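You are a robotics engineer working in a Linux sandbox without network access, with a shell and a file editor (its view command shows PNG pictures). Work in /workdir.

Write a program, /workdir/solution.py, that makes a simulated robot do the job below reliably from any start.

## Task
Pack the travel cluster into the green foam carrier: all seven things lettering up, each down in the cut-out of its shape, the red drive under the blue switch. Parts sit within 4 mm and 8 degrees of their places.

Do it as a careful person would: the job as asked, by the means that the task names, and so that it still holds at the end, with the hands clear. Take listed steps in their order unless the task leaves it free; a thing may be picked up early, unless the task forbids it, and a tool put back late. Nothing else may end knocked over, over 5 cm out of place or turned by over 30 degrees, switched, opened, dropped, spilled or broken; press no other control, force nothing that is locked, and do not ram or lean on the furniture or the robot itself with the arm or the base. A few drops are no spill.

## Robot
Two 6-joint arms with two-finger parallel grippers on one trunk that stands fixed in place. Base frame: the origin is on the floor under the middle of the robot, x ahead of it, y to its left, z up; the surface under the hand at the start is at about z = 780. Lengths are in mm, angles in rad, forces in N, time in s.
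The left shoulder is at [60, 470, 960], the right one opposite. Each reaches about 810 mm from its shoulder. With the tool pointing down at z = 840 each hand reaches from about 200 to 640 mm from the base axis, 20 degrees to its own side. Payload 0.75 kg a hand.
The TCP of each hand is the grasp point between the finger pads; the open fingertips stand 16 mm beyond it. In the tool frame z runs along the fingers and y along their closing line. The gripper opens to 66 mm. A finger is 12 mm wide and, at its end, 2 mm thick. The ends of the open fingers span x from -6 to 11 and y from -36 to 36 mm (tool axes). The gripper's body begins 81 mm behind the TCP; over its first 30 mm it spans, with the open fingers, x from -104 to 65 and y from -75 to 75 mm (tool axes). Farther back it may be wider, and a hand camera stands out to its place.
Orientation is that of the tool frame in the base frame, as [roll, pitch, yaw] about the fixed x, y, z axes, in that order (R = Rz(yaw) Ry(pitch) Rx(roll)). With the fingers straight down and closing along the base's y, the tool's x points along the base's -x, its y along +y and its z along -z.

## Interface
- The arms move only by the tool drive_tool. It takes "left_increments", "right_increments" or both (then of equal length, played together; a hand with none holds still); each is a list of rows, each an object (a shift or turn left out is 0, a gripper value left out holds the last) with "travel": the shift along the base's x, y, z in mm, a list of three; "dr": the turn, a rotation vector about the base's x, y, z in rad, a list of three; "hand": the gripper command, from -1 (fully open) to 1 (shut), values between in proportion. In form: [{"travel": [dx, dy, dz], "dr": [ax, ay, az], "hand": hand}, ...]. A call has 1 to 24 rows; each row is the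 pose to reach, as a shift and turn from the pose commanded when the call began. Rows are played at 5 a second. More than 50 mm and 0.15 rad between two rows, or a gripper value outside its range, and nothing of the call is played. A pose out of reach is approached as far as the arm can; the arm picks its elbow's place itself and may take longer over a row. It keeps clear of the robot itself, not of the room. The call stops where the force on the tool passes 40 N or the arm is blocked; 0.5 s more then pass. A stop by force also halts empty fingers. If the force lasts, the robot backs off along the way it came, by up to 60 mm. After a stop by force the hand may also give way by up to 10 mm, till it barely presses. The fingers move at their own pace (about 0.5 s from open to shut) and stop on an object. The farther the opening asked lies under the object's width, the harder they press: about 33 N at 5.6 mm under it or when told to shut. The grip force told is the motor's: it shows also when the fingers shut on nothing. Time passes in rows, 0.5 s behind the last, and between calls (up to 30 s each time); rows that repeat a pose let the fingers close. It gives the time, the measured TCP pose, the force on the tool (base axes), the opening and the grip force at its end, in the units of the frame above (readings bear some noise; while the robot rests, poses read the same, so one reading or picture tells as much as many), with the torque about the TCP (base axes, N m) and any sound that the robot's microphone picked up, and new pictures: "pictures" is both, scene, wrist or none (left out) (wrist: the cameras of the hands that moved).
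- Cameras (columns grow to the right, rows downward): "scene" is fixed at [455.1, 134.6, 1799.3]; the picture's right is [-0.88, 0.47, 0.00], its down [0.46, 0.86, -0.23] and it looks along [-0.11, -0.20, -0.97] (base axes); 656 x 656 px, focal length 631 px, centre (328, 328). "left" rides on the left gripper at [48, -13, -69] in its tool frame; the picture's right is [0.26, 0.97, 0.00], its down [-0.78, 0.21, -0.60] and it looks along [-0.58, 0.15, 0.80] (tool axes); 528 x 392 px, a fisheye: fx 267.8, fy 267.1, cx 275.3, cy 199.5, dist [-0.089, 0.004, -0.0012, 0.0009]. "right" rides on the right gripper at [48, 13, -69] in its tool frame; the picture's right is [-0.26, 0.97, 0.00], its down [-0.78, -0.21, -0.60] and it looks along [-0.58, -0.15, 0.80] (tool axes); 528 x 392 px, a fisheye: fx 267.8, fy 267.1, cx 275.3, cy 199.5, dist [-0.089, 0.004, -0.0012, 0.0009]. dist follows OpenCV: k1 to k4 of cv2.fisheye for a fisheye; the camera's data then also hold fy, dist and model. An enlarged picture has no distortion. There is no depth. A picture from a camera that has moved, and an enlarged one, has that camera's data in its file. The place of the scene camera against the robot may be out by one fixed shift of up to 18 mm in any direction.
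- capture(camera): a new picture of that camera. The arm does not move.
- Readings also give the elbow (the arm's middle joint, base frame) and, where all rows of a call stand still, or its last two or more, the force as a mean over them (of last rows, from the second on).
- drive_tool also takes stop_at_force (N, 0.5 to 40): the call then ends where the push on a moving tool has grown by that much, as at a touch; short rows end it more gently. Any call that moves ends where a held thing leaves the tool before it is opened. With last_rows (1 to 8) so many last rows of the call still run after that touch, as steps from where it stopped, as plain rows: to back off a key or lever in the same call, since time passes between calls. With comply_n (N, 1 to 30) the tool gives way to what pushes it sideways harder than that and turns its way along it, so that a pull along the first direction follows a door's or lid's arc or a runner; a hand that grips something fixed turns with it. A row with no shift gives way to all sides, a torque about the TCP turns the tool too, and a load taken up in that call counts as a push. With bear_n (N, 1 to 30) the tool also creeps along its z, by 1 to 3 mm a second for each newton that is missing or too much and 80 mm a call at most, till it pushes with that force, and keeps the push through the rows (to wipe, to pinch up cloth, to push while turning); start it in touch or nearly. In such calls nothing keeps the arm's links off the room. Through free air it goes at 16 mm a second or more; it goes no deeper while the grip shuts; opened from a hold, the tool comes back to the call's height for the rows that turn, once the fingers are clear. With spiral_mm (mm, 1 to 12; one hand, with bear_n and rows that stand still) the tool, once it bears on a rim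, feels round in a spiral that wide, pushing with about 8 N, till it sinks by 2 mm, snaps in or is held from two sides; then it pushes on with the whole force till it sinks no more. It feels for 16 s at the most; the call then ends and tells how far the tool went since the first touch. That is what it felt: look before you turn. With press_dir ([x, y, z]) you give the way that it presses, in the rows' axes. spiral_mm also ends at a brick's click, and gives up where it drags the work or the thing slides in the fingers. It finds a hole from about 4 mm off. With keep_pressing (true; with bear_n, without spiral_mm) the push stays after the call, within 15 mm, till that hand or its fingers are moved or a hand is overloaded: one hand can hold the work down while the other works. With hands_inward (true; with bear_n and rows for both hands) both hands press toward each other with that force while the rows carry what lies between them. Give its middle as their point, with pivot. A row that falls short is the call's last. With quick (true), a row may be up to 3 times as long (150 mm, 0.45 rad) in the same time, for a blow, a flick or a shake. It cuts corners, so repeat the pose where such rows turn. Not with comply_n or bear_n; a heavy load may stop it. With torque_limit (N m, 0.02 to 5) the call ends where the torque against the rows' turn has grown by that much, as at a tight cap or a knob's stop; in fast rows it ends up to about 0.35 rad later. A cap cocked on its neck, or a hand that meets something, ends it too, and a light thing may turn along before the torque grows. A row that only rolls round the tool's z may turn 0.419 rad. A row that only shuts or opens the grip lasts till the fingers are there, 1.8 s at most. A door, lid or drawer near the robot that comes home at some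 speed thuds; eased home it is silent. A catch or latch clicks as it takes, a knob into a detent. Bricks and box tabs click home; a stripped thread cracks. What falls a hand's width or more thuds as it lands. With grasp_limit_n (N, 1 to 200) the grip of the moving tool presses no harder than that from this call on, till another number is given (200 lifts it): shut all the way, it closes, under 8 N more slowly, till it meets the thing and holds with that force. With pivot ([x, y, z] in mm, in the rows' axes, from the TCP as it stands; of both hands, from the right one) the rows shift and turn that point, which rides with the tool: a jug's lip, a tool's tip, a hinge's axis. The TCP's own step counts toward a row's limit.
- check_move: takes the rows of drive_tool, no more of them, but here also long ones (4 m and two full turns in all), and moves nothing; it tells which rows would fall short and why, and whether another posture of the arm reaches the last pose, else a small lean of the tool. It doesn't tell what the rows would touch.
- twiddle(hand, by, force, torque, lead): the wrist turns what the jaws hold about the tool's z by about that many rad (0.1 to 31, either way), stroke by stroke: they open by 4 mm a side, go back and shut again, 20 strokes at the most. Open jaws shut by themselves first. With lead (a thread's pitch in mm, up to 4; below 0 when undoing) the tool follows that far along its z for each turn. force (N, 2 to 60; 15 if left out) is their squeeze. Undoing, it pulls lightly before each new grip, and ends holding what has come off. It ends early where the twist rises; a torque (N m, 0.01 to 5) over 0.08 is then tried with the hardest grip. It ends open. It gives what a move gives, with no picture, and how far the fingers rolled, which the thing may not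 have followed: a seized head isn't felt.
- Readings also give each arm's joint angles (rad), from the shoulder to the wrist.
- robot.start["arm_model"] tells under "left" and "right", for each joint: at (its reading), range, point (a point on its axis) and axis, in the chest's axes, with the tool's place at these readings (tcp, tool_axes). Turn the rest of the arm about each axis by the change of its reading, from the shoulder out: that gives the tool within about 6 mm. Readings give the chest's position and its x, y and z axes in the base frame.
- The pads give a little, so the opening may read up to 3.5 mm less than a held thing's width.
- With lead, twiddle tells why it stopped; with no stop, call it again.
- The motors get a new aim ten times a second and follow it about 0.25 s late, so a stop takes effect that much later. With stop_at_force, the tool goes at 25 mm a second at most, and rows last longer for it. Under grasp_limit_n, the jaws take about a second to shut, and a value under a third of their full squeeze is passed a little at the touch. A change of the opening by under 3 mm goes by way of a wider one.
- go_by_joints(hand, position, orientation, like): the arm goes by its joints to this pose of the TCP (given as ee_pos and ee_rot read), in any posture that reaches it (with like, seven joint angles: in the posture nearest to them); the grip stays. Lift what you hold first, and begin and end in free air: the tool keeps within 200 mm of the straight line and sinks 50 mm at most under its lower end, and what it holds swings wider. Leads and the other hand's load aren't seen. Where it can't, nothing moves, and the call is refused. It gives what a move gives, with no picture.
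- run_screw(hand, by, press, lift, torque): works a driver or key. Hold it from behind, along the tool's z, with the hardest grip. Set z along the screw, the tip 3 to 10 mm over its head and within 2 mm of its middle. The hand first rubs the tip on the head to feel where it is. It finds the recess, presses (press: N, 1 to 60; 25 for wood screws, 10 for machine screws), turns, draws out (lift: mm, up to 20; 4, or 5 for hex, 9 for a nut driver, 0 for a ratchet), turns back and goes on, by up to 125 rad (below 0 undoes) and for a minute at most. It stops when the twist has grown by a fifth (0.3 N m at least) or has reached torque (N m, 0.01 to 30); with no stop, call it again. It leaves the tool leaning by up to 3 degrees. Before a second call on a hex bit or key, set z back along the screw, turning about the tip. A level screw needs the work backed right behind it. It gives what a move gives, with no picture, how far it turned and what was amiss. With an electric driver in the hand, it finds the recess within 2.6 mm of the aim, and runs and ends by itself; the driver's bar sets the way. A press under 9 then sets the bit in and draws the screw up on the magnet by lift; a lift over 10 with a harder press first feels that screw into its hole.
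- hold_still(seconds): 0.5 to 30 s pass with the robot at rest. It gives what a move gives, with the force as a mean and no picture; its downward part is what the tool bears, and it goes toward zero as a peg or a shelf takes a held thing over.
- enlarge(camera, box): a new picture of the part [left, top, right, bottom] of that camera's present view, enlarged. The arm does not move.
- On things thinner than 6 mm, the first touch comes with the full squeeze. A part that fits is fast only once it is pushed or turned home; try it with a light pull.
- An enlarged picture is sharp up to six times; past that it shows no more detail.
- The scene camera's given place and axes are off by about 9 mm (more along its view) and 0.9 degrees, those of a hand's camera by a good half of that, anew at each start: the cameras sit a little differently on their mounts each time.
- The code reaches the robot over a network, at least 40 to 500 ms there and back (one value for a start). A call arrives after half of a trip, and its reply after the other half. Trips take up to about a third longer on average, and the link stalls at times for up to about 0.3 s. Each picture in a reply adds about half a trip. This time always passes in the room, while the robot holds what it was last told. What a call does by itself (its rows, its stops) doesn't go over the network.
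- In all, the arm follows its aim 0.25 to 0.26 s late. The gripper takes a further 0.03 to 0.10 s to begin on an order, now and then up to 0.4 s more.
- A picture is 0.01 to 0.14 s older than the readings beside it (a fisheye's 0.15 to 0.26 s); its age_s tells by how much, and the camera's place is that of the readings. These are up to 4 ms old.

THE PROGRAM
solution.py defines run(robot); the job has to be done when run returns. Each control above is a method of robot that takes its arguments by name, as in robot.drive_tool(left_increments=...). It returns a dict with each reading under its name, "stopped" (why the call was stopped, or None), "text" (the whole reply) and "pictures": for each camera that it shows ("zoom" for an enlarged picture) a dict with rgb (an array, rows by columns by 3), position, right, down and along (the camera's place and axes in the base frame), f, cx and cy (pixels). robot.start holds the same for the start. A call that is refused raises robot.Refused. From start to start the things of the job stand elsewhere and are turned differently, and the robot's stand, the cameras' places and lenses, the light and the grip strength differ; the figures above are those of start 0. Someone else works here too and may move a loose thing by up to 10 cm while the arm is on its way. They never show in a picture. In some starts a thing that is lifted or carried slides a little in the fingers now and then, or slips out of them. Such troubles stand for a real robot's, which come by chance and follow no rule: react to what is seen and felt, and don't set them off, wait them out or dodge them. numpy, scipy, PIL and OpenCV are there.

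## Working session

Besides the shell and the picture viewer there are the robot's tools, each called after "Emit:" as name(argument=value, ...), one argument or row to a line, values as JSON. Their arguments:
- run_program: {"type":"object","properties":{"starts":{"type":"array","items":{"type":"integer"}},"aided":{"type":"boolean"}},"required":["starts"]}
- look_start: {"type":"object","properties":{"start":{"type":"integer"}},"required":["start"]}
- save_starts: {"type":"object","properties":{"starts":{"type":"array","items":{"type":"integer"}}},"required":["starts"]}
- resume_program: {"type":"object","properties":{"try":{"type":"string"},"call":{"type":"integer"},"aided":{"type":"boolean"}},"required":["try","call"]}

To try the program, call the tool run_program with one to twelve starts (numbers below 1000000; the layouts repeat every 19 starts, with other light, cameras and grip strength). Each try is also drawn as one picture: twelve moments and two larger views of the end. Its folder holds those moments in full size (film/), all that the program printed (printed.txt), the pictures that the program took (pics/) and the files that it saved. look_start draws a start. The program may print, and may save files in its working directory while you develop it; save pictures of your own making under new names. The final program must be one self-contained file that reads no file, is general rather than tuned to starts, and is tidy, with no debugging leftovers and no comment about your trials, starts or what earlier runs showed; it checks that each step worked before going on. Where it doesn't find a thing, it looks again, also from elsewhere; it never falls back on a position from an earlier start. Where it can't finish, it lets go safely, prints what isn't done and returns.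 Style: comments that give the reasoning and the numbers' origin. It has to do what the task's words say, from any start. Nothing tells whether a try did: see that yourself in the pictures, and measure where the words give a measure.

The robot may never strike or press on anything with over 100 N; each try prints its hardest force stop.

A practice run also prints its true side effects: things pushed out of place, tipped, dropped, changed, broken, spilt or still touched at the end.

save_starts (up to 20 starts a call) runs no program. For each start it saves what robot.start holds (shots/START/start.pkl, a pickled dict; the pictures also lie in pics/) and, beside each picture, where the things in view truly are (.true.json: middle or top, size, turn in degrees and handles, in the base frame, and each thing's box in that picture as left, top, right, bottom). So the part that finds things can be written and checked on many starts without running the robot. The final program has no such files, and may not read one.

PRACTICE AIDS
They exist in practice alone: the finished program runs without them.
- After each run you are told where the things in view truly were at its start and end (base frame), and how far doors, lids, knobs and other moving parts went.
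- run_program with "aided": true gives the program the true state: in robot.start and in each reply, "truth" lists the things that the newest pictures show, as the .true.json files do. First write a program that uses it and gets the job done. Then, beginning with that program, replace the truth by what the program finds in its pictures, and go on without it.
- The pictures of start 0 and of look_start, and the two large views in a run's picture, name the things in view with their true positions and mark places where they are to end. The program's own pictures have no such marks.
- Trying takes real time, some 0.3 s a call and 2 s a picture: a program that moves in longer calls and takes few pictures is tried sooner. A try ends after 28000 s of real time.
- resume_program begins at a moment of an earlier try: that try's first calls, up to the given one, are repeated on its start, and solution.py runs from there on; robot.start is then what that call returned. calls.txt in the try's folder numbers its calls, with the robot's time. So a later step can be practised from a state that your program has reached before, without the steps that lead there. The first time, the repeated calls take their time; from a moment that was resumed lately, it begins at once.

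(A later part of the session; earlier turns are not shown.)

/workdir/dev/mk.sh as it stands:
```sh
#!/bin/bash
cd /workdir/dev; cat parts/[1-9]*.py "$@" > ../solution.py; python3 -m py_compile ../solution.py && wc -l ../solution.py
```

```bash
cd /workdir/dev; cat parts/70_job.py
```

```text
# ---------------------------------------------------------------- the job

GOOD = 0.62                              # right fits score 0.75 to 1, wrong ones seldom over 0.55
CLOSE = spread(1.5, 6.0, 1.2, 0.7)       # as near to a pose as the joints' slip lets a hand settle
INSET, HOOK_DEPTH, OVERRUN = 4.5, 5.5, -2.5
# The way into a cut-out, as the low corner's insets from the end wall and the side wall, and the
# shares of the two tilts: corner in, to the end wall, long edge down, to the side wall.
STAGES = [((INSET, INSET), (1, 1)), ((OVERRUN, INSET), (1, 1)), ((-1.5, INSET), (0, 1)), ((-1, OVERRUN), (0, 1))]


def same_place(piece, other, within):
    return piece.kind.flat is other.kind.flat and norm((piece.pose - other.pose)[:2, 3]) < within


def by_lettering(view, piece, seen):
    """A piece as its lettering shows it to lie. If one on its end shows none, the next side is tried."""
    kind, flat = piece.kind, piece.kind.flat
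    if kind is flat or kind is flat.blank:
        return Piece(flat if lettered(view, flat, seen) else flat.blank, piece.pose)
    if kind is flat.on_end and not lettered(view, flat, seen @ kind.flat_pose):
        return Piece(kind, piece.pose @ level(0, 0, 0, np.pi / 2 if kind.length == kind.width else np.pi))
    return piece


def bodies(pieces):
    return [apply(at, kind.hull) for kind, at in pieces]


class Job:
    def __init__(self, robot):
        self.robot, self.layout = robot, Layout()
        self.arms = [Arm(robot, side) for side in ("left", "right")]
        self.planner = Planner(self.arms, self.layout)
        self.scene_shift = np.zeros(3)     # the scene camera's true place less its given one
        self.sighted = []                  # loose pieces as a hand camera last saw them
        self.fallen = set()                # kinds that have left the fingers unplanned, and may lie on any face
        self.mistaken = []                 # those that a hand camera did not find at their places

    # ------------------------------------------------------------ looking

    def scene(self):
        for arm in self.arms:
            arm.park()
        picture = self.robot.capture(camera="scene")["pictures"]["scene"]
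        return View(picture, shifted(camera_pose(picture), self.scene_shift))

    def overlook(self, arm, point, height):
        """A hand camera's view of a point from a height, or from as near to it as the arm gets."""
        out = unit((point - arm.chain.shoulder) * [1, 1, 0])
        poses = [hand_pose(point + UP * height - back * out, np.arctan2(out[1], out[0]), lean * DEG)
                 for back in range(0, 400, 20) for lean in (15, 0)]
        arm.travel(max(poses, key=lambda m: min(arm.slack(m), 30)), FULL_OPENING)
        return arm.look(empty=True)

    def calibrate(self):
        """Find the carrier. Its level top then tells how the scene camera and each hand err."""
        seen = best_fit(find_carrier(self.scene(), None, 350, spread(7, 15, 0.7, 4)) for _ in range(3))
        if seen.quality < GOOD:
            views = (self.overlook(arm, np.array([x, 0, FOAM_TOP]), 200) for x in (400, 550) for arm in self.arms)
            seen = best_fit(find_carrier(view, None, 350, spread(15, 10, 3, 6)) for view in views)
        if seen.quality < GOOD:
            raise Trouble("the carrier is not to be seen")
        rough, places = level(*seen.pose[:2, 3], FOAM_TOP, yaw_of(seen.pose)), []
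        for arm in self.arms:
            for along, height in ((0, 150), (-80, 110), (80, 110)):
                near = find_carrier(self.overlook(arm, apply(rough, [along, 0, 0]), height), rough, 120, spread(15, 10, 3, 6))
                if near.quality > GOOD and near.count > 120:
                    places.append(arm.correct(near.pose, FOAM_TOP, yaw_of(rough))[:3, 3])
                    break
            arm.park()
        place = np.mean(places, 0) if places else rough[:3, 3]
        self.scene_shift = place - seen.pose[:3, 3]
        self.layout.carrier, self.layout.edges = level(*place, yaw_of(rough)), find_table(self.scene())

    def pieces_in(self, view, kinds, middle, reach):
        """The loose things of some kinds in a view, the surest first."""
        layout, found = self.layout, []
        view = view.without(bodies(layout.packed_pieces(layout.carrier)))
        for kind in [shape for kind in kinds for shape in (kind.shapes if kind in self.fallen else [kind])]:
            for score, at in search_thing(view, kind, middle, reach, layout.edges)[:6]:
                doubt = spread(8, 2, 1, 8) if view.bend is None else spread(10, 8, 3, 12)
                if layout.on_carrier(at):     # it lies higher than the search took it to
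                    at, doubt = view.at_height(at, FOAM_TOP - 6), spread(10, 8, 10, 12)
                near_arm = min(norm((at[:3, 3] - arm.chain.shoulder)[:2]) for arm in self.arms) < 790
                if near_arm and layout.overhang(at[None, :3, 3]) < (55 if view.bend is None else 110):
                    seen = best_fit(fit_thing(view, kind, start, doubt) for start in nudged(at, 8, 0)[:3])
                    if seen.quality > 0.5 and score + seen.share > 1.15:
                        at = upright(kind, seen.pose)     # at a picture's rim, its distance may be 20 mm out
                        at = at if layout.on_carrier(at) else view.at_height(at, TABLE)
                        found.append((score + seen.share, Piece(kind, at)))
        found = [piece for _, piece in sorted(found, key=lambda pair: -pair[0])]
        return [piece for rank, piece in enumerate(found) if not any(same_place(piece, other, 35) for other in found[:rank])]

    def missing(self):
        wanted = Counter(pocket.kind for pocket in POCKETS if pocket not in self.layout.packed)
        return wanted - Counter(piece.kind.flat for piece in self.layout.loose)

    def add(self, piece):
        """Take a piece into the layout, unless none is missing or a surer one lies at that place."""
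        taken = any(same_place(piece, other, 45) or gap_to(piece.pose[None, :3, 3], *other) < 8
                    for other in self.layout.loose)
        if self.missing()[piece.kind.flat] and not taken:
            self.layout.loose.append(piece)
            return True
        return False

    def survey(self):
        """Where everything lies now; anything may have been moved since the last look."""
        layout, view = self.layout, self.scene()
        seen = find_carrier(view, layout.carrier, 250, spread(7, 4, 0.7, 4), layout.packed)
        if seen.quality > GOOD:
            layout.carrier = level(*seen.pose[:2, 3], FOAM_TOP, yaw_of(seen.pose))
            for pocket in [pocket for pocket in layout.packed if pocket is not DRIVE_POCKET]:
                top = apply(seen.pose @ pocket.floor, footprint(pocket.kind) * 0.7 + UP * pocket.kind.height)
                found, visible = view.from_above(view.shows(pocket.kind.colour), top[None])
                if found.sum() < 0.2 * visible.sum():
                    layout.packed.remove(pocket)
        layout.loose = []
        for piece in self.pieces_in(view, self.missing(), np.array([450, 0]), 620):
            if not any(same_place(piece, other, 12) for other in self.mistaken):
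                # A hand camera's sight is the better one, where both tell of the same place.
                self.add(next((other for other in self.sighted if same_place(piece, other, 35)), piece))
        for piece in self.sighted:
            self.add(piece)
        for (x, y), arm in itertools.product([(320, 130), (520, 130), (320, 400), (520, 400)], self.arms):
            if self.missing():
                point = np.array([x, y * np.sign(arm.chain.shoulder[1]), TABLE])
                close = self.overlook(arm, point, 210).without(bodies(layout.loose), 8)
                self.sighted += filter(self.add, self.pieces_in(close, self.missing(), point, 260))
                arm.park()
        if layout.home is None:
            layout.note_start()
        points = grid((500, 0), 600, 4, TABLE + 8)
        other, _ = view.without(bodies(layout.pieces()), 7).from_above(1 - view.shows("wood"), points)
        other = cv2.morphologyEx(np.uint8(other > 0.6), cv2.MORPH_OPEN, np.ones((3, 3)))    # less the grain
        points = points[::2, ::2][other[::2, ::2] > 0]
        layout.clutter = points[beyond(points, layout.edges) < -12]

    def see_piece(self, arm, kind, at, close):
        view, layout = arm.look(empty=True), self.layout
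        on_carrier = layout.on_carrier(at)
        if on_carrier:
            seen = best_fit(fit_thing(view, kind, start, spread(7, 8, 10, 10), self.rim_height(kind))
                            for start in nudged(at, 9, 12))
        else:
            doubt = spread(5, 5, 3, 5) if close else spread(11, 9, 3, 12)
            seen = best_fit(fit_thing(view, kind, start, doubt) for start in nudged(at, 8, 0)[:3])
        found = [] if seen.quality > 0.8 else self.pieces_in(view, [kind.flat], at[:3, 3], 140)
        found += [Piece(kind, upright(kind, seen.pose))] if seen.quality > GOOD else []
        if not found:
            self.mistaken.append(Piece(kind, at))
            raise Trouble(f"the {kind.name} is no longer where it was")
        lie, found = min(found, key=lambda piece: norm((piece.pose - at)[:2, 3]))
        lie, found = by_lettering(view, Piece(lie, like(lie, found, at)), seen.pose if seen.quality > 0.8 else found)
        if lie is not kind or norm((found - at)[:2, 3]) > 22 or abs(wrap(yaw_of(found) - yaw_of(at))) > 15 * DEG:
            self.sighted.append(Piece(lie, found))
            raise Trouble(f"the {kind.name} lies otherwise than was planned for")
        return found

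    @staticmethod
    def rim_height(kind):
        return FOAM_TOP + (DRIVE_POCKET.rim[2, 3] if kind is DRIVE else 0)

    def see_carrier(self, arm, view, close, others=()):
        """Renew the carrier's pose, and what is known of the arm's errors, if the view tells them."""
        layout = self.layout
        view = view.without(bodies(others))
        if close:
            seen = best_fit(fit_carrier(view, layout.carrier, spread(by, 3, 1, 1.5), layout.packed) for by in (3, 7))
        else:
            seen = find_carrier(view, layout.carrier, 130, spread(10, 8, 3, 5), layout.packed)
        good = seen.quality > GOOD and tilt_of(seen.pose) < 8 * DEG
        if good:
            layout.carrier = arm.correct(seen.pose, FOAM_TOP)
        elif not close:
            raise Trouble("the carrier is no longer where it was")
        return layout.carrier

    def see_load(self, arm, view, sunk_to=-np.inf):
        """Renew the held thing's pose in the fingers, where it may have slid. Tells if it was seen."""
        if not arm.holds:
            raise Trouble(f"the {arm.load.name} has slipped out")
        # In the shade of a cut-out the outline is unsure, so a pose is kept while the lettering stays put.
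        still = np.sum(lettering(view, arm.load, arm.pose @ arm.held) * arm.mark) > 0.85
        if still and (sunk_to > TABLE or arm.sure > 0.95):
            return True
        seen = best_fit(fit_thing(view, arm.load, start, spread(3.5, 4, 5, 4), sunk_to)
                        for start in nudged(arm.pose @ arm.held, 8, 12)[:1 if still else None])
        if seen.quality > (arm.sure if still else GOOD):
            arm.held, arm.sure = inverse(arm.pose) @ seen.pose, seen.quality
            arm.mark = lettering(view, arm.load, seen.pose)
        return still or seen.quality > GOOD

    def watch(self, arm, close=True, sunk_to=-np.inf):
        """Look at the held thing and the carrier in one picture; gives the thing in the carrier's frame."""
        view = arm.look()
        self.see_load(arm, view, sunk_to)
        self.see_carrier(arm, view, close, [Piece(arm.load, arm.pose @ arm.held)])
        return inverse(self.layout.carrier) @ arm.pose @ arm.held

    def check_seat(self, arm, pocket):
        """Count a thing as packed only if it is seen down in its cut-out."""
        layout, kind, view = self.layout, pocket.kind, arm.look()
        if pocket in layout.packed:
            layout.packed.remove(pocket)
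        seat = layout.carrier @ pocket.floor
        seen = best_fit(fit_thing(view, kind, start, spread(4, 7, 7, 4), self.rim_height(kind))
                        for start in nudged(raised(seat, 2), 8, 12))
        if seen.quality < 0.45:
            raise Trouble(f"the {kind.name} is not to be seen in its cut-out")
        in_tool = inverse(arm.pose) @ seen.pose
        seat = self.see_carrier(arm, view, True, [Piece(kind, seen.pose)]) @ pocket.floor
        off = inverse(seat) @ arm.pose @ in_tool
        # With one edge on the rim, the middle stands half the cut-out's depth too high.
        if apply(off, footprint(kind))[:, 2].max() > 8 or norm(off[:2, 3]) > 12:
            self.sighted.append(Piece(kind, upright(kind, seat @ off)))
            raise Trouble(f"the {kind.name} is not down in its cut-out")
        if seen.quality > GOOD and not lettered(view, kind, seen.pose):
            self.sighted.append(Piece(kind.blank, upright(kind, seat @ off)))
            raise Trouble(f"the {kind.name} is not lettering up")
        layout.packed.append(pocket)

    # ------------------------------------------------------------ moving things

    def take_hold(self, grip, at, see, lowest=TABLE + 1):
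        """Shut the fingers on something; see(at, close) gives its pose from a new picture."""
        arm = grip.arm

        def tool():
            return raised(at @ grip.tool, max(0, lowest - apply(at @ grip.tool, hand_points(grip.opening))[:, 2].min()))

        arm.travel(backed(tool(), 75), grip.opening)
        at = see(at, False)
        arm.go(backed(tool(), 26), step=15)
        at = see(at, True)
        arm.settle(backed(tool(), 26), spread(2.5, 7, 2, 2), 2)
        arm.go(tool(), step=8)
        if abs(arm.miss(tool())[2]) > 2.5:
            arm.go(tool(), step=4, touching=arm.miss(tool())[2] < 0)
        if arm.miss(tool())[2] < -4.5 or norm(arm.miss(tool())[:2]) > 8:
            raise Trouble("a finger has met something on its way down")
        in_tool = inverse(arm.pose) @ at
        arm.grip(0)
        if arm.opening < grip.width - 5:
            raise Trouble("the fingers have shut on nothing")
        return in_tool

    def take(self, piece, grip):
        arm, kind, lowest = grip.arm, piece.kind, TABLE + 1
        self.sighted = [other for other in self.sighted if not same_place(piece, other, 45)]
        if self.layout.on_carrier(piece.pose):
            lowest = self.rim_height(kind) + 1
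            grip = grip._replace(opening=min(grip.opening, kind.width + 10))
        return self.take_hold(grip, piece.pose, lambda at, close: self.see_piece(arm, kind, at, close), lowest)

    def lift(self, piece, grip):
        arm = grip.arm
        arm.held, arm.load, arm.held_width, arm.mark = self.take(piece, grip), piece.kind, grip.width, 0.0
        lay = arm.pose @ arm.held
        arm.go(raised(arm.pose, 22), step=10)
        seen = self.see_load(arm, arm.look())
        bite = piece.kind.height - apply(inverse(arm.held), PAD)[2]
        if not seen or bite < 4.5 or abs(arm.opening - piece.kind.width) > 5:
            lowest = [apply(at, piece.kind.hull)[:, 2].min() for at in (lay, arm.pose @ arm.held)]
            arm.go(raised(arm.pose, lowest[0] - lowest[1] - 2), step=6, touching=True)
            arm.let_go(10)
            self.fallen.add(piece.kind.flat)
            raise Trouble(f"the {piece.kind.name} doesn't sit well in the fingers")

    def set_down(self, arm, spots):
        """Set the held thing down on the first of these spots that the hand gets to with ease."""
        kind, layout = arm.load, self.layout
        poses = (spots[:, None] @ kind.like_turns).reshape(-1, 4, 4)
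        tools = poses @ inverse(arm.held)
        costs = reach_cost(arm, tools) + np.repeat(np.arange(len(spots)), len(kind.like_turns)) / 100
        costs += np.abs(arm.chain.solve(tools)[:, 5] - arm.angles[5]) / 3
        some = np.argsort(costs)[:200]
        costs = costs[some] + self.planner.low_costs(arm, tools[some], arm.held_width + 12, layout.pieces())
        spot = poses[some[costs.argmin()]]
        arm.travel(raised(spot @ inverse(arm.held), 25))
        self.see_load(arm, arm.look())
        arm.settle(raised(spot @ inverse(arm.held), 25), spread(4, 8, 2, 4), 2)
        arm.go(raised(spot @ inverse(arm.held), -4), step=8, touching=True)
        self.sighted.append(Piece(kind, spot))
        self.keep_over([Piece(kind, spot)] + layout.loose)
        arm.let_go(12)

    def keep_over(self, pieces):
        """Things on their ends stand higher than the hands' usual way."""
        for arm in self.arms:
            arm.travel_height = max([TRAVEL_HEIGHT] + [TABLE + kind.height + 35 for kind, _ in pieces])

    def way_in(self, arm, pocket, tried):
        """The turn in the cut-out and the corner to lead with that suit the arm and the neighbours."""
        kind, layout, ways = pocket.kind, self.layout, []
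        for rim, corner in itertools.product(pocket.rim @ kind.like_turns, low_corners(kind)):
            tools = layout.carrier @ rim @ np.array([hooked(kind, corner, *stage) for stage in (
                (INSET, -55, 1), (OVERRUN, HOOK_DEPTH, 1), (0, 10, 0))]) @ inverse(arm.held)
            points = apply(tools, hand_points(kind.width))
            cost = (room_cost(points, [piece for piece in layout.packed_pieces(layout.carrier) if piece.kind is not DRIVE]).max()
                    + room_cost(points[:, -len(BODY):] - UP * 8, [carrier_piece(layout.carrier)]).max()
                    + max(35 - arm.slack(tools).min(), 0) / 3 + NEVER * (arm.slack(tools).min() < 3)
                    + abs(arm.chain.solve(tools[0])[5] - arm.angles[5]) / 2
                    + tilt_of(tools[1] @ np.diag([1, -1, -1, 1])) / (15 * DEG) + 3 * tried.count(tuple(corner)))
            ways.append((cost, rim, corner))
        cost, rim, corner = min(ways, key=lambda way: way[0])
        if cost >= NEVER:
            raise Trouble(f"the {arm.side} arm does not get to the cut-out of the {kind.name}")
        tried.append(tuple(corner))
        return rim, corner

    def insert(self, arm, pocket, rim, corner):
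        """Hook a corner in, slide it to the walls and lower the rest. Tells if all edges are in."""
        kind, height = pocket.kind, self.rim_height(pocket.kind)
        half = kind.size[:2] / 2

        def tool(inset, depth, share=1.0):
            return self.layout.carrier @ rim @ hooked(kind, corner, inset, depth, share) @ inverse(arm.held)

        arm.travel(tool(INSET, height - FOAM_TOP - 42))
        self.watch(arm, close=False)
        arm.go(tool(INSET, -9), step=12)
        self.watch(arm)
        arm.settle(tool(INSET, -9), CLOSE, 3)
        depth = HOOK_DEPTH
        for insets, share in STAGES[:1] + STAGES[3:] if kind.round else STAGES:
            at_wall = (np.array(insets) < 0) & (corner != 0)
            for _ in range(3):
                arm.go(tool(insets, depth, share), step=4, touching=True)
                low = apply(inverse(rim) @ self.watch(arm, sunk_to=height), np.r_[corner * half, 0])
                gaps = half + CLEARANCE - corner * low[:2]
                if low[2] > -2 and gaps.min() < -1:     # it is up on the rim
                    return False
                if low[2] > -3.5:     # the shoulder's friction holds it high
                    depth = min(depth + 2, 10)
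                if low[2] < -2.5 and (gaps < 1.5 + HOOK_DEPTH * hook_tilts(kind) / 2)[at_wall].all():
                    break
        # The drive goes in less far, as the fingers have to follow it into the narrow notch.
        depth = 7 if kind is DRIVE else 11
        arm.go(tool((-1, -2), depth, (0, 0.6)), tool(-1, depth, 0), step=4, touching=True)
        for _ in range(2):
            under = apply(inverse(rim) @ self.watch(arm, sunk_to=height), footprint(kind))[:, 2]
            if under.max() < -1 and under.mean() < -3:
                return True
            arm.go(tool(-1, depth, 0), step=3, touching=True)
        return False

    def pack(self, arm, pocket):
        tried = []
        while not self.insert(arm, pocket, *self.way_in(arm, pocket, tried)):
            arm.go(raised(arm.pose, 20), step=8)
            if len(tried) == 3:
                raise Trouble(f"the {pocket.kind.name} does not go into its cut-out")
        arm.let_go(6 if pocket is DRIVE_POCKET else 10)
        self.check_seat(arm, pocket)

    def carry(self, step):
        arm, kind = step.grip.arm, step.piece.kind
        self.lift(step.piece, step.grip)
        self.layout.loose = self.layout.loose_but(step.piece)
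        if isinstance(step, Turn):
            arm.held = arm.held @ step.grip.tool @ inverse(turning_grip(kind)) @ kind.next_pose
            arm.load, arm.mark = kind.next, 0.0
            self.fallen.add(kind.flat)
            self.set_down(arm, step.spot[None])
        elif step.pocket:
            self.pack(arm, step.pocket)
        else:
            self.planner.set_downs[kind] += 1
            self.set_down(arm, step.spot[None])

    def drag(self, piece, grip, goal):
        """Slide a loose piece, or the carrier, along the table."""
        arm, layout = grip.arm, self.layout
        planned = piece.pose if piece else layout.carrier

        def see(_, close):
            if norm((self.see_carrier(arm, arm.look(empty=True), close) - planned)[:2, 3]) > 25:
                raise Trouble("the carrier lies elsewhere than was planned for")
            return layout.carrier

        held = self.take(piece, grip) if piece else self.take_hold(grip, planned, see)
        # The way was planned among things as the scene camera saw them, so it is kept as a shift.
        begin, step = arm.pose @ held, difference(goal, planned)
        way = [pose(about(2, step[5] * share) @ begin[:3, :3], begin[:3, 3] + step[:3] * share * [1, 1, 0])
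               for share in np.linspace(0, 1, 7)[1:]]
        arm.haul(arm.pose, *[at @ inverse(held) for at in way if arm.slack(at @ inverse(held)) > 0])
        end = arm.pose @ held
        arm.let_go(FULL_OPENING if piece else 10)
        if not piece:
            layout.carrier = level(*end[:2, 3], FOAM_TOP, yaw_of(end))
            off = difference(self.see_carrier(arm, arm.look(empty=True), False), way[-1])
            if grip.name[0] in layout.packed:
                self.check_seat(arm, grip.name[0])
            if norm(off[:2]) > 25 or abs(off[5]) > 12 * DEG:
                raise Trouble("the carrier has not followed the hand")

    def recover(self, arm):
        """After a trouble: set down what is still held, and get the hand clear."""
        for _ in range(3):
            try:
                if arm.holds:
                    spots = self.planner.spots(arm.load, self.layout.pieces())
                    self.set_down(arm, spots[np.argsort(norm(spots[:, :2, 3] - arm.pose[:2, 3]))])
                elif arm.load or arm.pose[2, 3] < arm.travel_height:
                    arm.let_go(8)
                return arm.park()
            except (Trouble, self.robot.Refused) as trouble:
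                print("while clearing the hand:", trouble)

    def attempt(self, step):
        arm = step.grip.arm
        self.planner.drags_in_row = self.planner.drags_in_row + 1 if step.piece is None else 0
        self.keep_over(self.layout.loose)
        try:
            if isinstance(step, Drag):
                self.drag(*step)
            else:
                self.carry(step)
            arm.park()
        except (Trouble, self.robot.Refused) as trouble:
            print(trouble)
            self.planner.setbacks[step.grip.name] += 1
            if arm.load:
                self.fallen.add(arm.load.flat)
            self.recover(arm)

    def work(self):
        """One step after each survey, so that every plan starts from what is really there."""
        layout, idle = self.layout, 0
        self.calibrate()
        for _ in range(40):     # a plain job takes 7 to 12 steps
            self.survey()
            step = self.planner.next_step() if layout.loose else None
            if step is not None:
                self.attempt(step)
            elif len(layout.packed) < len(POCKETS) and idle < 3:
                # Nothing can be done as things seem to lie: by turns, doubt the scene camera and the hands'.
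                self.mistaken = [] if idle % 2 else self.mistaken + layout.loose
                self.sighted, self.planner.drags_in_row, idle = [], 0, idle + 1
            else:
                return

    def put_carrier_back(self):
        for _ in range(4):
            step = self.planner.way_home() if self.layout.astray(self.layout.carrier) > 0.8 else None
            if step is None:
                return
            self.attempt(step)
            self.survey()


def run(robot):
    job = Job(robot)
    layout = job.layout
    try:
        job.work()
        job.put_carrier_back()
    except (Trouble, robot.Refused) as trouble:
        print(trouble)
        for arm in job.arms:
            job.recover(arm)
    left = [pocket.kind.name for pocket in POCKETS if pocket not in layout.packed]
    print("Not packed: " + ", ".join(left) if left else "All seven things are packed.")
    if layout.home is not None and layout.astray(layout.carrier) > 1:
        print("The carrier is not back where it stood.")
```

```bash
cd /workdir/dev; cat harness.py; cat ed.py; cat til.py
```

```text
# ---- dev harness
import os, resource, pickle, time, sys, builtins
np.set_printoptions(precision=1, suppress=True, linewidth=220)
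U6 = np.array([1, 1, 1, 57.3, 57.3, 57.3])
os.makedirs('dbg', exist_ok=True)
_log = open('log.txt', 'w'); _n = [0]; _last = [None, None]; _R = {}; _moves = []
def log(*a): builtins.print(*a, file=_log, flush=True)
def print(*a): builtins.print(*a); log('!!', *a)
def _canvas(view):
    if _last[0] is not view.rgb:
        _n[0] += 1; _last[:] = [view.rgb, view.rgb.copy(), []]
    return _last[1]
_fits = {}
_ft, _fc, _go, _bf, _drive = fit_thing, fit_carrier, Arm.go, best_fit, Arm.drive
def fit_thing(view, kind, at, doubt, sunk_to=-np.inf):
    r = _ft(view, kind, at, doubt, sunk_to); _fits[id(r)] = (r, view, kind, at, doubt, sunk_to); return r
def fit_carrier(view, at, doubt, packed=()):
    r = _fc(view, at, doubt, packed); _fits[id(r)] = (r, view, None, at, doubt, [POCKETS.index(p) for p in packed]); return r
def best_fit(fits):
    seen = []
    r = _bf(seen.append(f) or f for f in fits)
    if id(r) not in _fits: log('      no fit', len(seen)); return r
    _, view, kind, at, doubt, sunk = _fits[id(r)]; at0 = _fits.get(id(seen[0]), (0, 0, 0, at))[3]
    im = _canvas(view)
    if kind: h = apply(r[0], kind.hull); h[:, 2] = np.maximum(h[:, 2], sunk); pts = along_edges(view.silhouette(h), 1.5)[0]
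    else: pts = np.vstack([apply(r[0], FOAM_EDGES[0])] + [view.outline(apply(r[0] @ POCKETS[i].floor, POCKETS[i].kind.hull), r[0][2, 3])[0] for i in sunk if i])
    for x, y in np.round(view.project(pts)).astype(int):
        if 0 <= x < im.shape[1] and 0 <= y < im.shape[0]: im[y, x] = ((0, 255, 255) if kind else (255, 0, 255)) if view.clear[y, x] else (90, 90, 90)
    cv2.imwrite(f'dbg/{_n[0]:03d}.png', im[..., ::-1])
    _last[2].append((kind and kind.name + ('' if kind is kind.flat else str(kind.size)), at0, doubt, sunk, np.packbits(view.clear > 0), tuple(r)))
    pickle.dump(({k: v for k, v in view.__dict__.items() if k in ('pose', 'rgb', 'bend', 'focal', 'centre', 'wood')}, _last[2]), open(f'dbg/{_n[0]:03d}.pkl', 'wb'))
    log(f'      #{_n[0]} {"S" if view.bend is None else "W"} {kind.name + ("" if kind is kind.flat else str(kind.size)) if kind else "carrier"} at', r[0][:3, 3], f'yaw {yaw_of(r[0])/DEG:.1f} tilt {tilt_of(r[0])/DEG:.1f} moved', difference(inverse(at0) @ r[0], np.eye(4)) * U6, f'q {r[1]:.2f} {r[2]} n{len(seen)}')
    keep = _fits[id(r)]; _fits.clear(); _fits[id(r)] = keep
    return r
def _go2(self, *t, **k):
    a0, l0 = self.angles, self.lag
    _go(self, *t, **k)
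    _moves.append((self.side, a0, l0, self.chain.solve(self.as_read(t[-1])), self.angles, bool(k.get('touching')), bool(self.load), k.get('step', 35)))
    log(f'    go {self.side}', t[-1][:3, 3], 'miss', self.miss(t[-1]) * U6, f'open {self.opening}', 'T' if k.get('touching') else '')
Arm.go = _go2
def _wrap(cls, name, before=None, after=None):
    f = getattr(cls, name)
    def g(self, *a, **k):
        if before: before(self, *a, **k)
        r = f(self, *a, **k)
        if after: after(self, r, *a, **k)
        return r
    setattr(cls, name, g)
def _step(job, st):
    g = st.grip; lean = Rotation.from_matrix((g.tool @ np.diag([-1, 1, -1, 1]))[:3, :3]).as_euler('ZXY', degrees=True)
    if isinstance(st, Drag): d = f"drag {st.piece.kind.name if st.piece else 'carrier'} {difference(st.goal, st.piece.pose if st.piece else job.layout.carrier)[[0, 1, 5]] * U6[[0, 1, 5]]}"
    elif isinstance(st, Turn): d = f"turn {st.piece.kind.name} {st.piece.kind.size} from {st.piece.pose[:3, 3]} to {st.spot[:2, 3]} {yaw_of(st.spot) / DEG:.0f}"
    else: d = f"{'pack' if st.pocket else 'relay'} {st.piece.kind.name} from {st.piece.pose[:3, 3]}" + ('' if st.pocket else f' to {st.spot[:2, 3]}')
    log(f'== {d} {g.arm.side} lean {-lean[2]:.0f} t={time.time() - _R["t"]:.0f} cpu={time.process_time():.0f} mem={resource.getrusage(0).ru_maxrss >> 10}')
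_wrap(Job, 'attempt', _step, lambda *a: pickle.dump(_moves, open('moves.pkl', 'wb')))
def _ins(job, arm, pocket, rim, corner): _R['rim'] = rim; _R['corner'] = corner; log('  -- insert corner', corner)
_wrap(Job, 'insert', _ins, lambda job, r, *a: log('  -- inserted', r))
def _watch(job, r, arm, *a, **k):
    rel = inverse(_R['rim']) @ r; half = arm.load.size[:2] / 2; low = apply(rel, np.r_[_R['corner'] * half, 0])
    log('   rel', difference(rel, np.eye(4)) * U6, 'gap', half + CLEARANCE - _R['corner'] * low[:2], f'depth {-low[2]:.1f}', 'held', apply(arm.held, UP * arm.load.height), 'err', arm.turn_error / DEG, round(arm.height_error, 1))
_wrap(Job, 'watch', None, _watch)
def _surv(job, r):
    L = job.layout; log('  survey', 'carrier', L.carrier[:2, 3], round(yaw_of(L.carrier) / DEG, 1), [(p.kind.name.split()[1] + ('' if p.kind is p.kind.flat else str(p.kind.size)), *p.pose[:3, 3].round().tolist(), round(yaw_of(p.pose) / DEG)) for p in L.loose], 'clutter', len(L.clutter), 'packed', len(L.packed))
    if not _R.get('c'): _R['c'] = 1; pickle.dump((L.clutter, L.edges, job.scene_shift), open('clutter.pkl', 'wb'))
_wrap(Job, 'survey', None, _surv)
_wrap(Job, 'calibrate', lambda job: _R.update(t=time.time()), lambda job, r: log('  shift', job.scene_shift, [(a.turn_error / DEG, round(a.height_error, 1), round(a.mount_share, 2)) for a in job.arms]))
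def sub(f,a,b,n=1):
    s=open(f).read(); assert s.count(a)>=1,(f,a); open(f,'w').write(s.replace(a,b) if n==0 else s.replace(a,b,n))
def cut(f,a,b,new):
    s=open(f).read(); i=s.index(a); j=s.index(b,i); open(f,'w').write(s[:i]+new+s[j:])
B,T,V,A,H,P,J=['parts/'+n+'.py' for n in ('10_base','20_things','30_vision','40_arm','50_hand','60_plan','70_job')]
import sys, cv2, numpy as np
# usage: til.py cols scale files...
cols=int(sys.argv[1]); sc=float(sys.argv[2]); ims=[]
for f in sys.argv[3:]:
    im=cv2.imread(f); im=cv2.resize(im,None,fx=sc,fy=sc,interpolation=cv2.INTER_CUBIC if sc>1 else cv2.INTER_AREA)
    cv2.putText(im,f.split('/')[-1][:-4],(4,14),0,0.5,(255,255,255),1); ims.append(im)
h=max(i.shape[0] for i in ims); w=max(i.shape[1] for i in ims)
ims=[np.pad(i,((0,h-i.shape[0]),(0,w-i.shape[1]),(0,0))) for i in ims]
while len(ims)%cols: ims.append(ims[0]*0)
cv2.imwrite('/tmp/a.png',np.vstack([np.hstack(ims[i:i+cols]) for i in range(0,len(ims),cols)]))
```

```bash
cd /workdir/dev; ./mk.sh harness.py flip.py
```

```text
1999 ../solution.py
```

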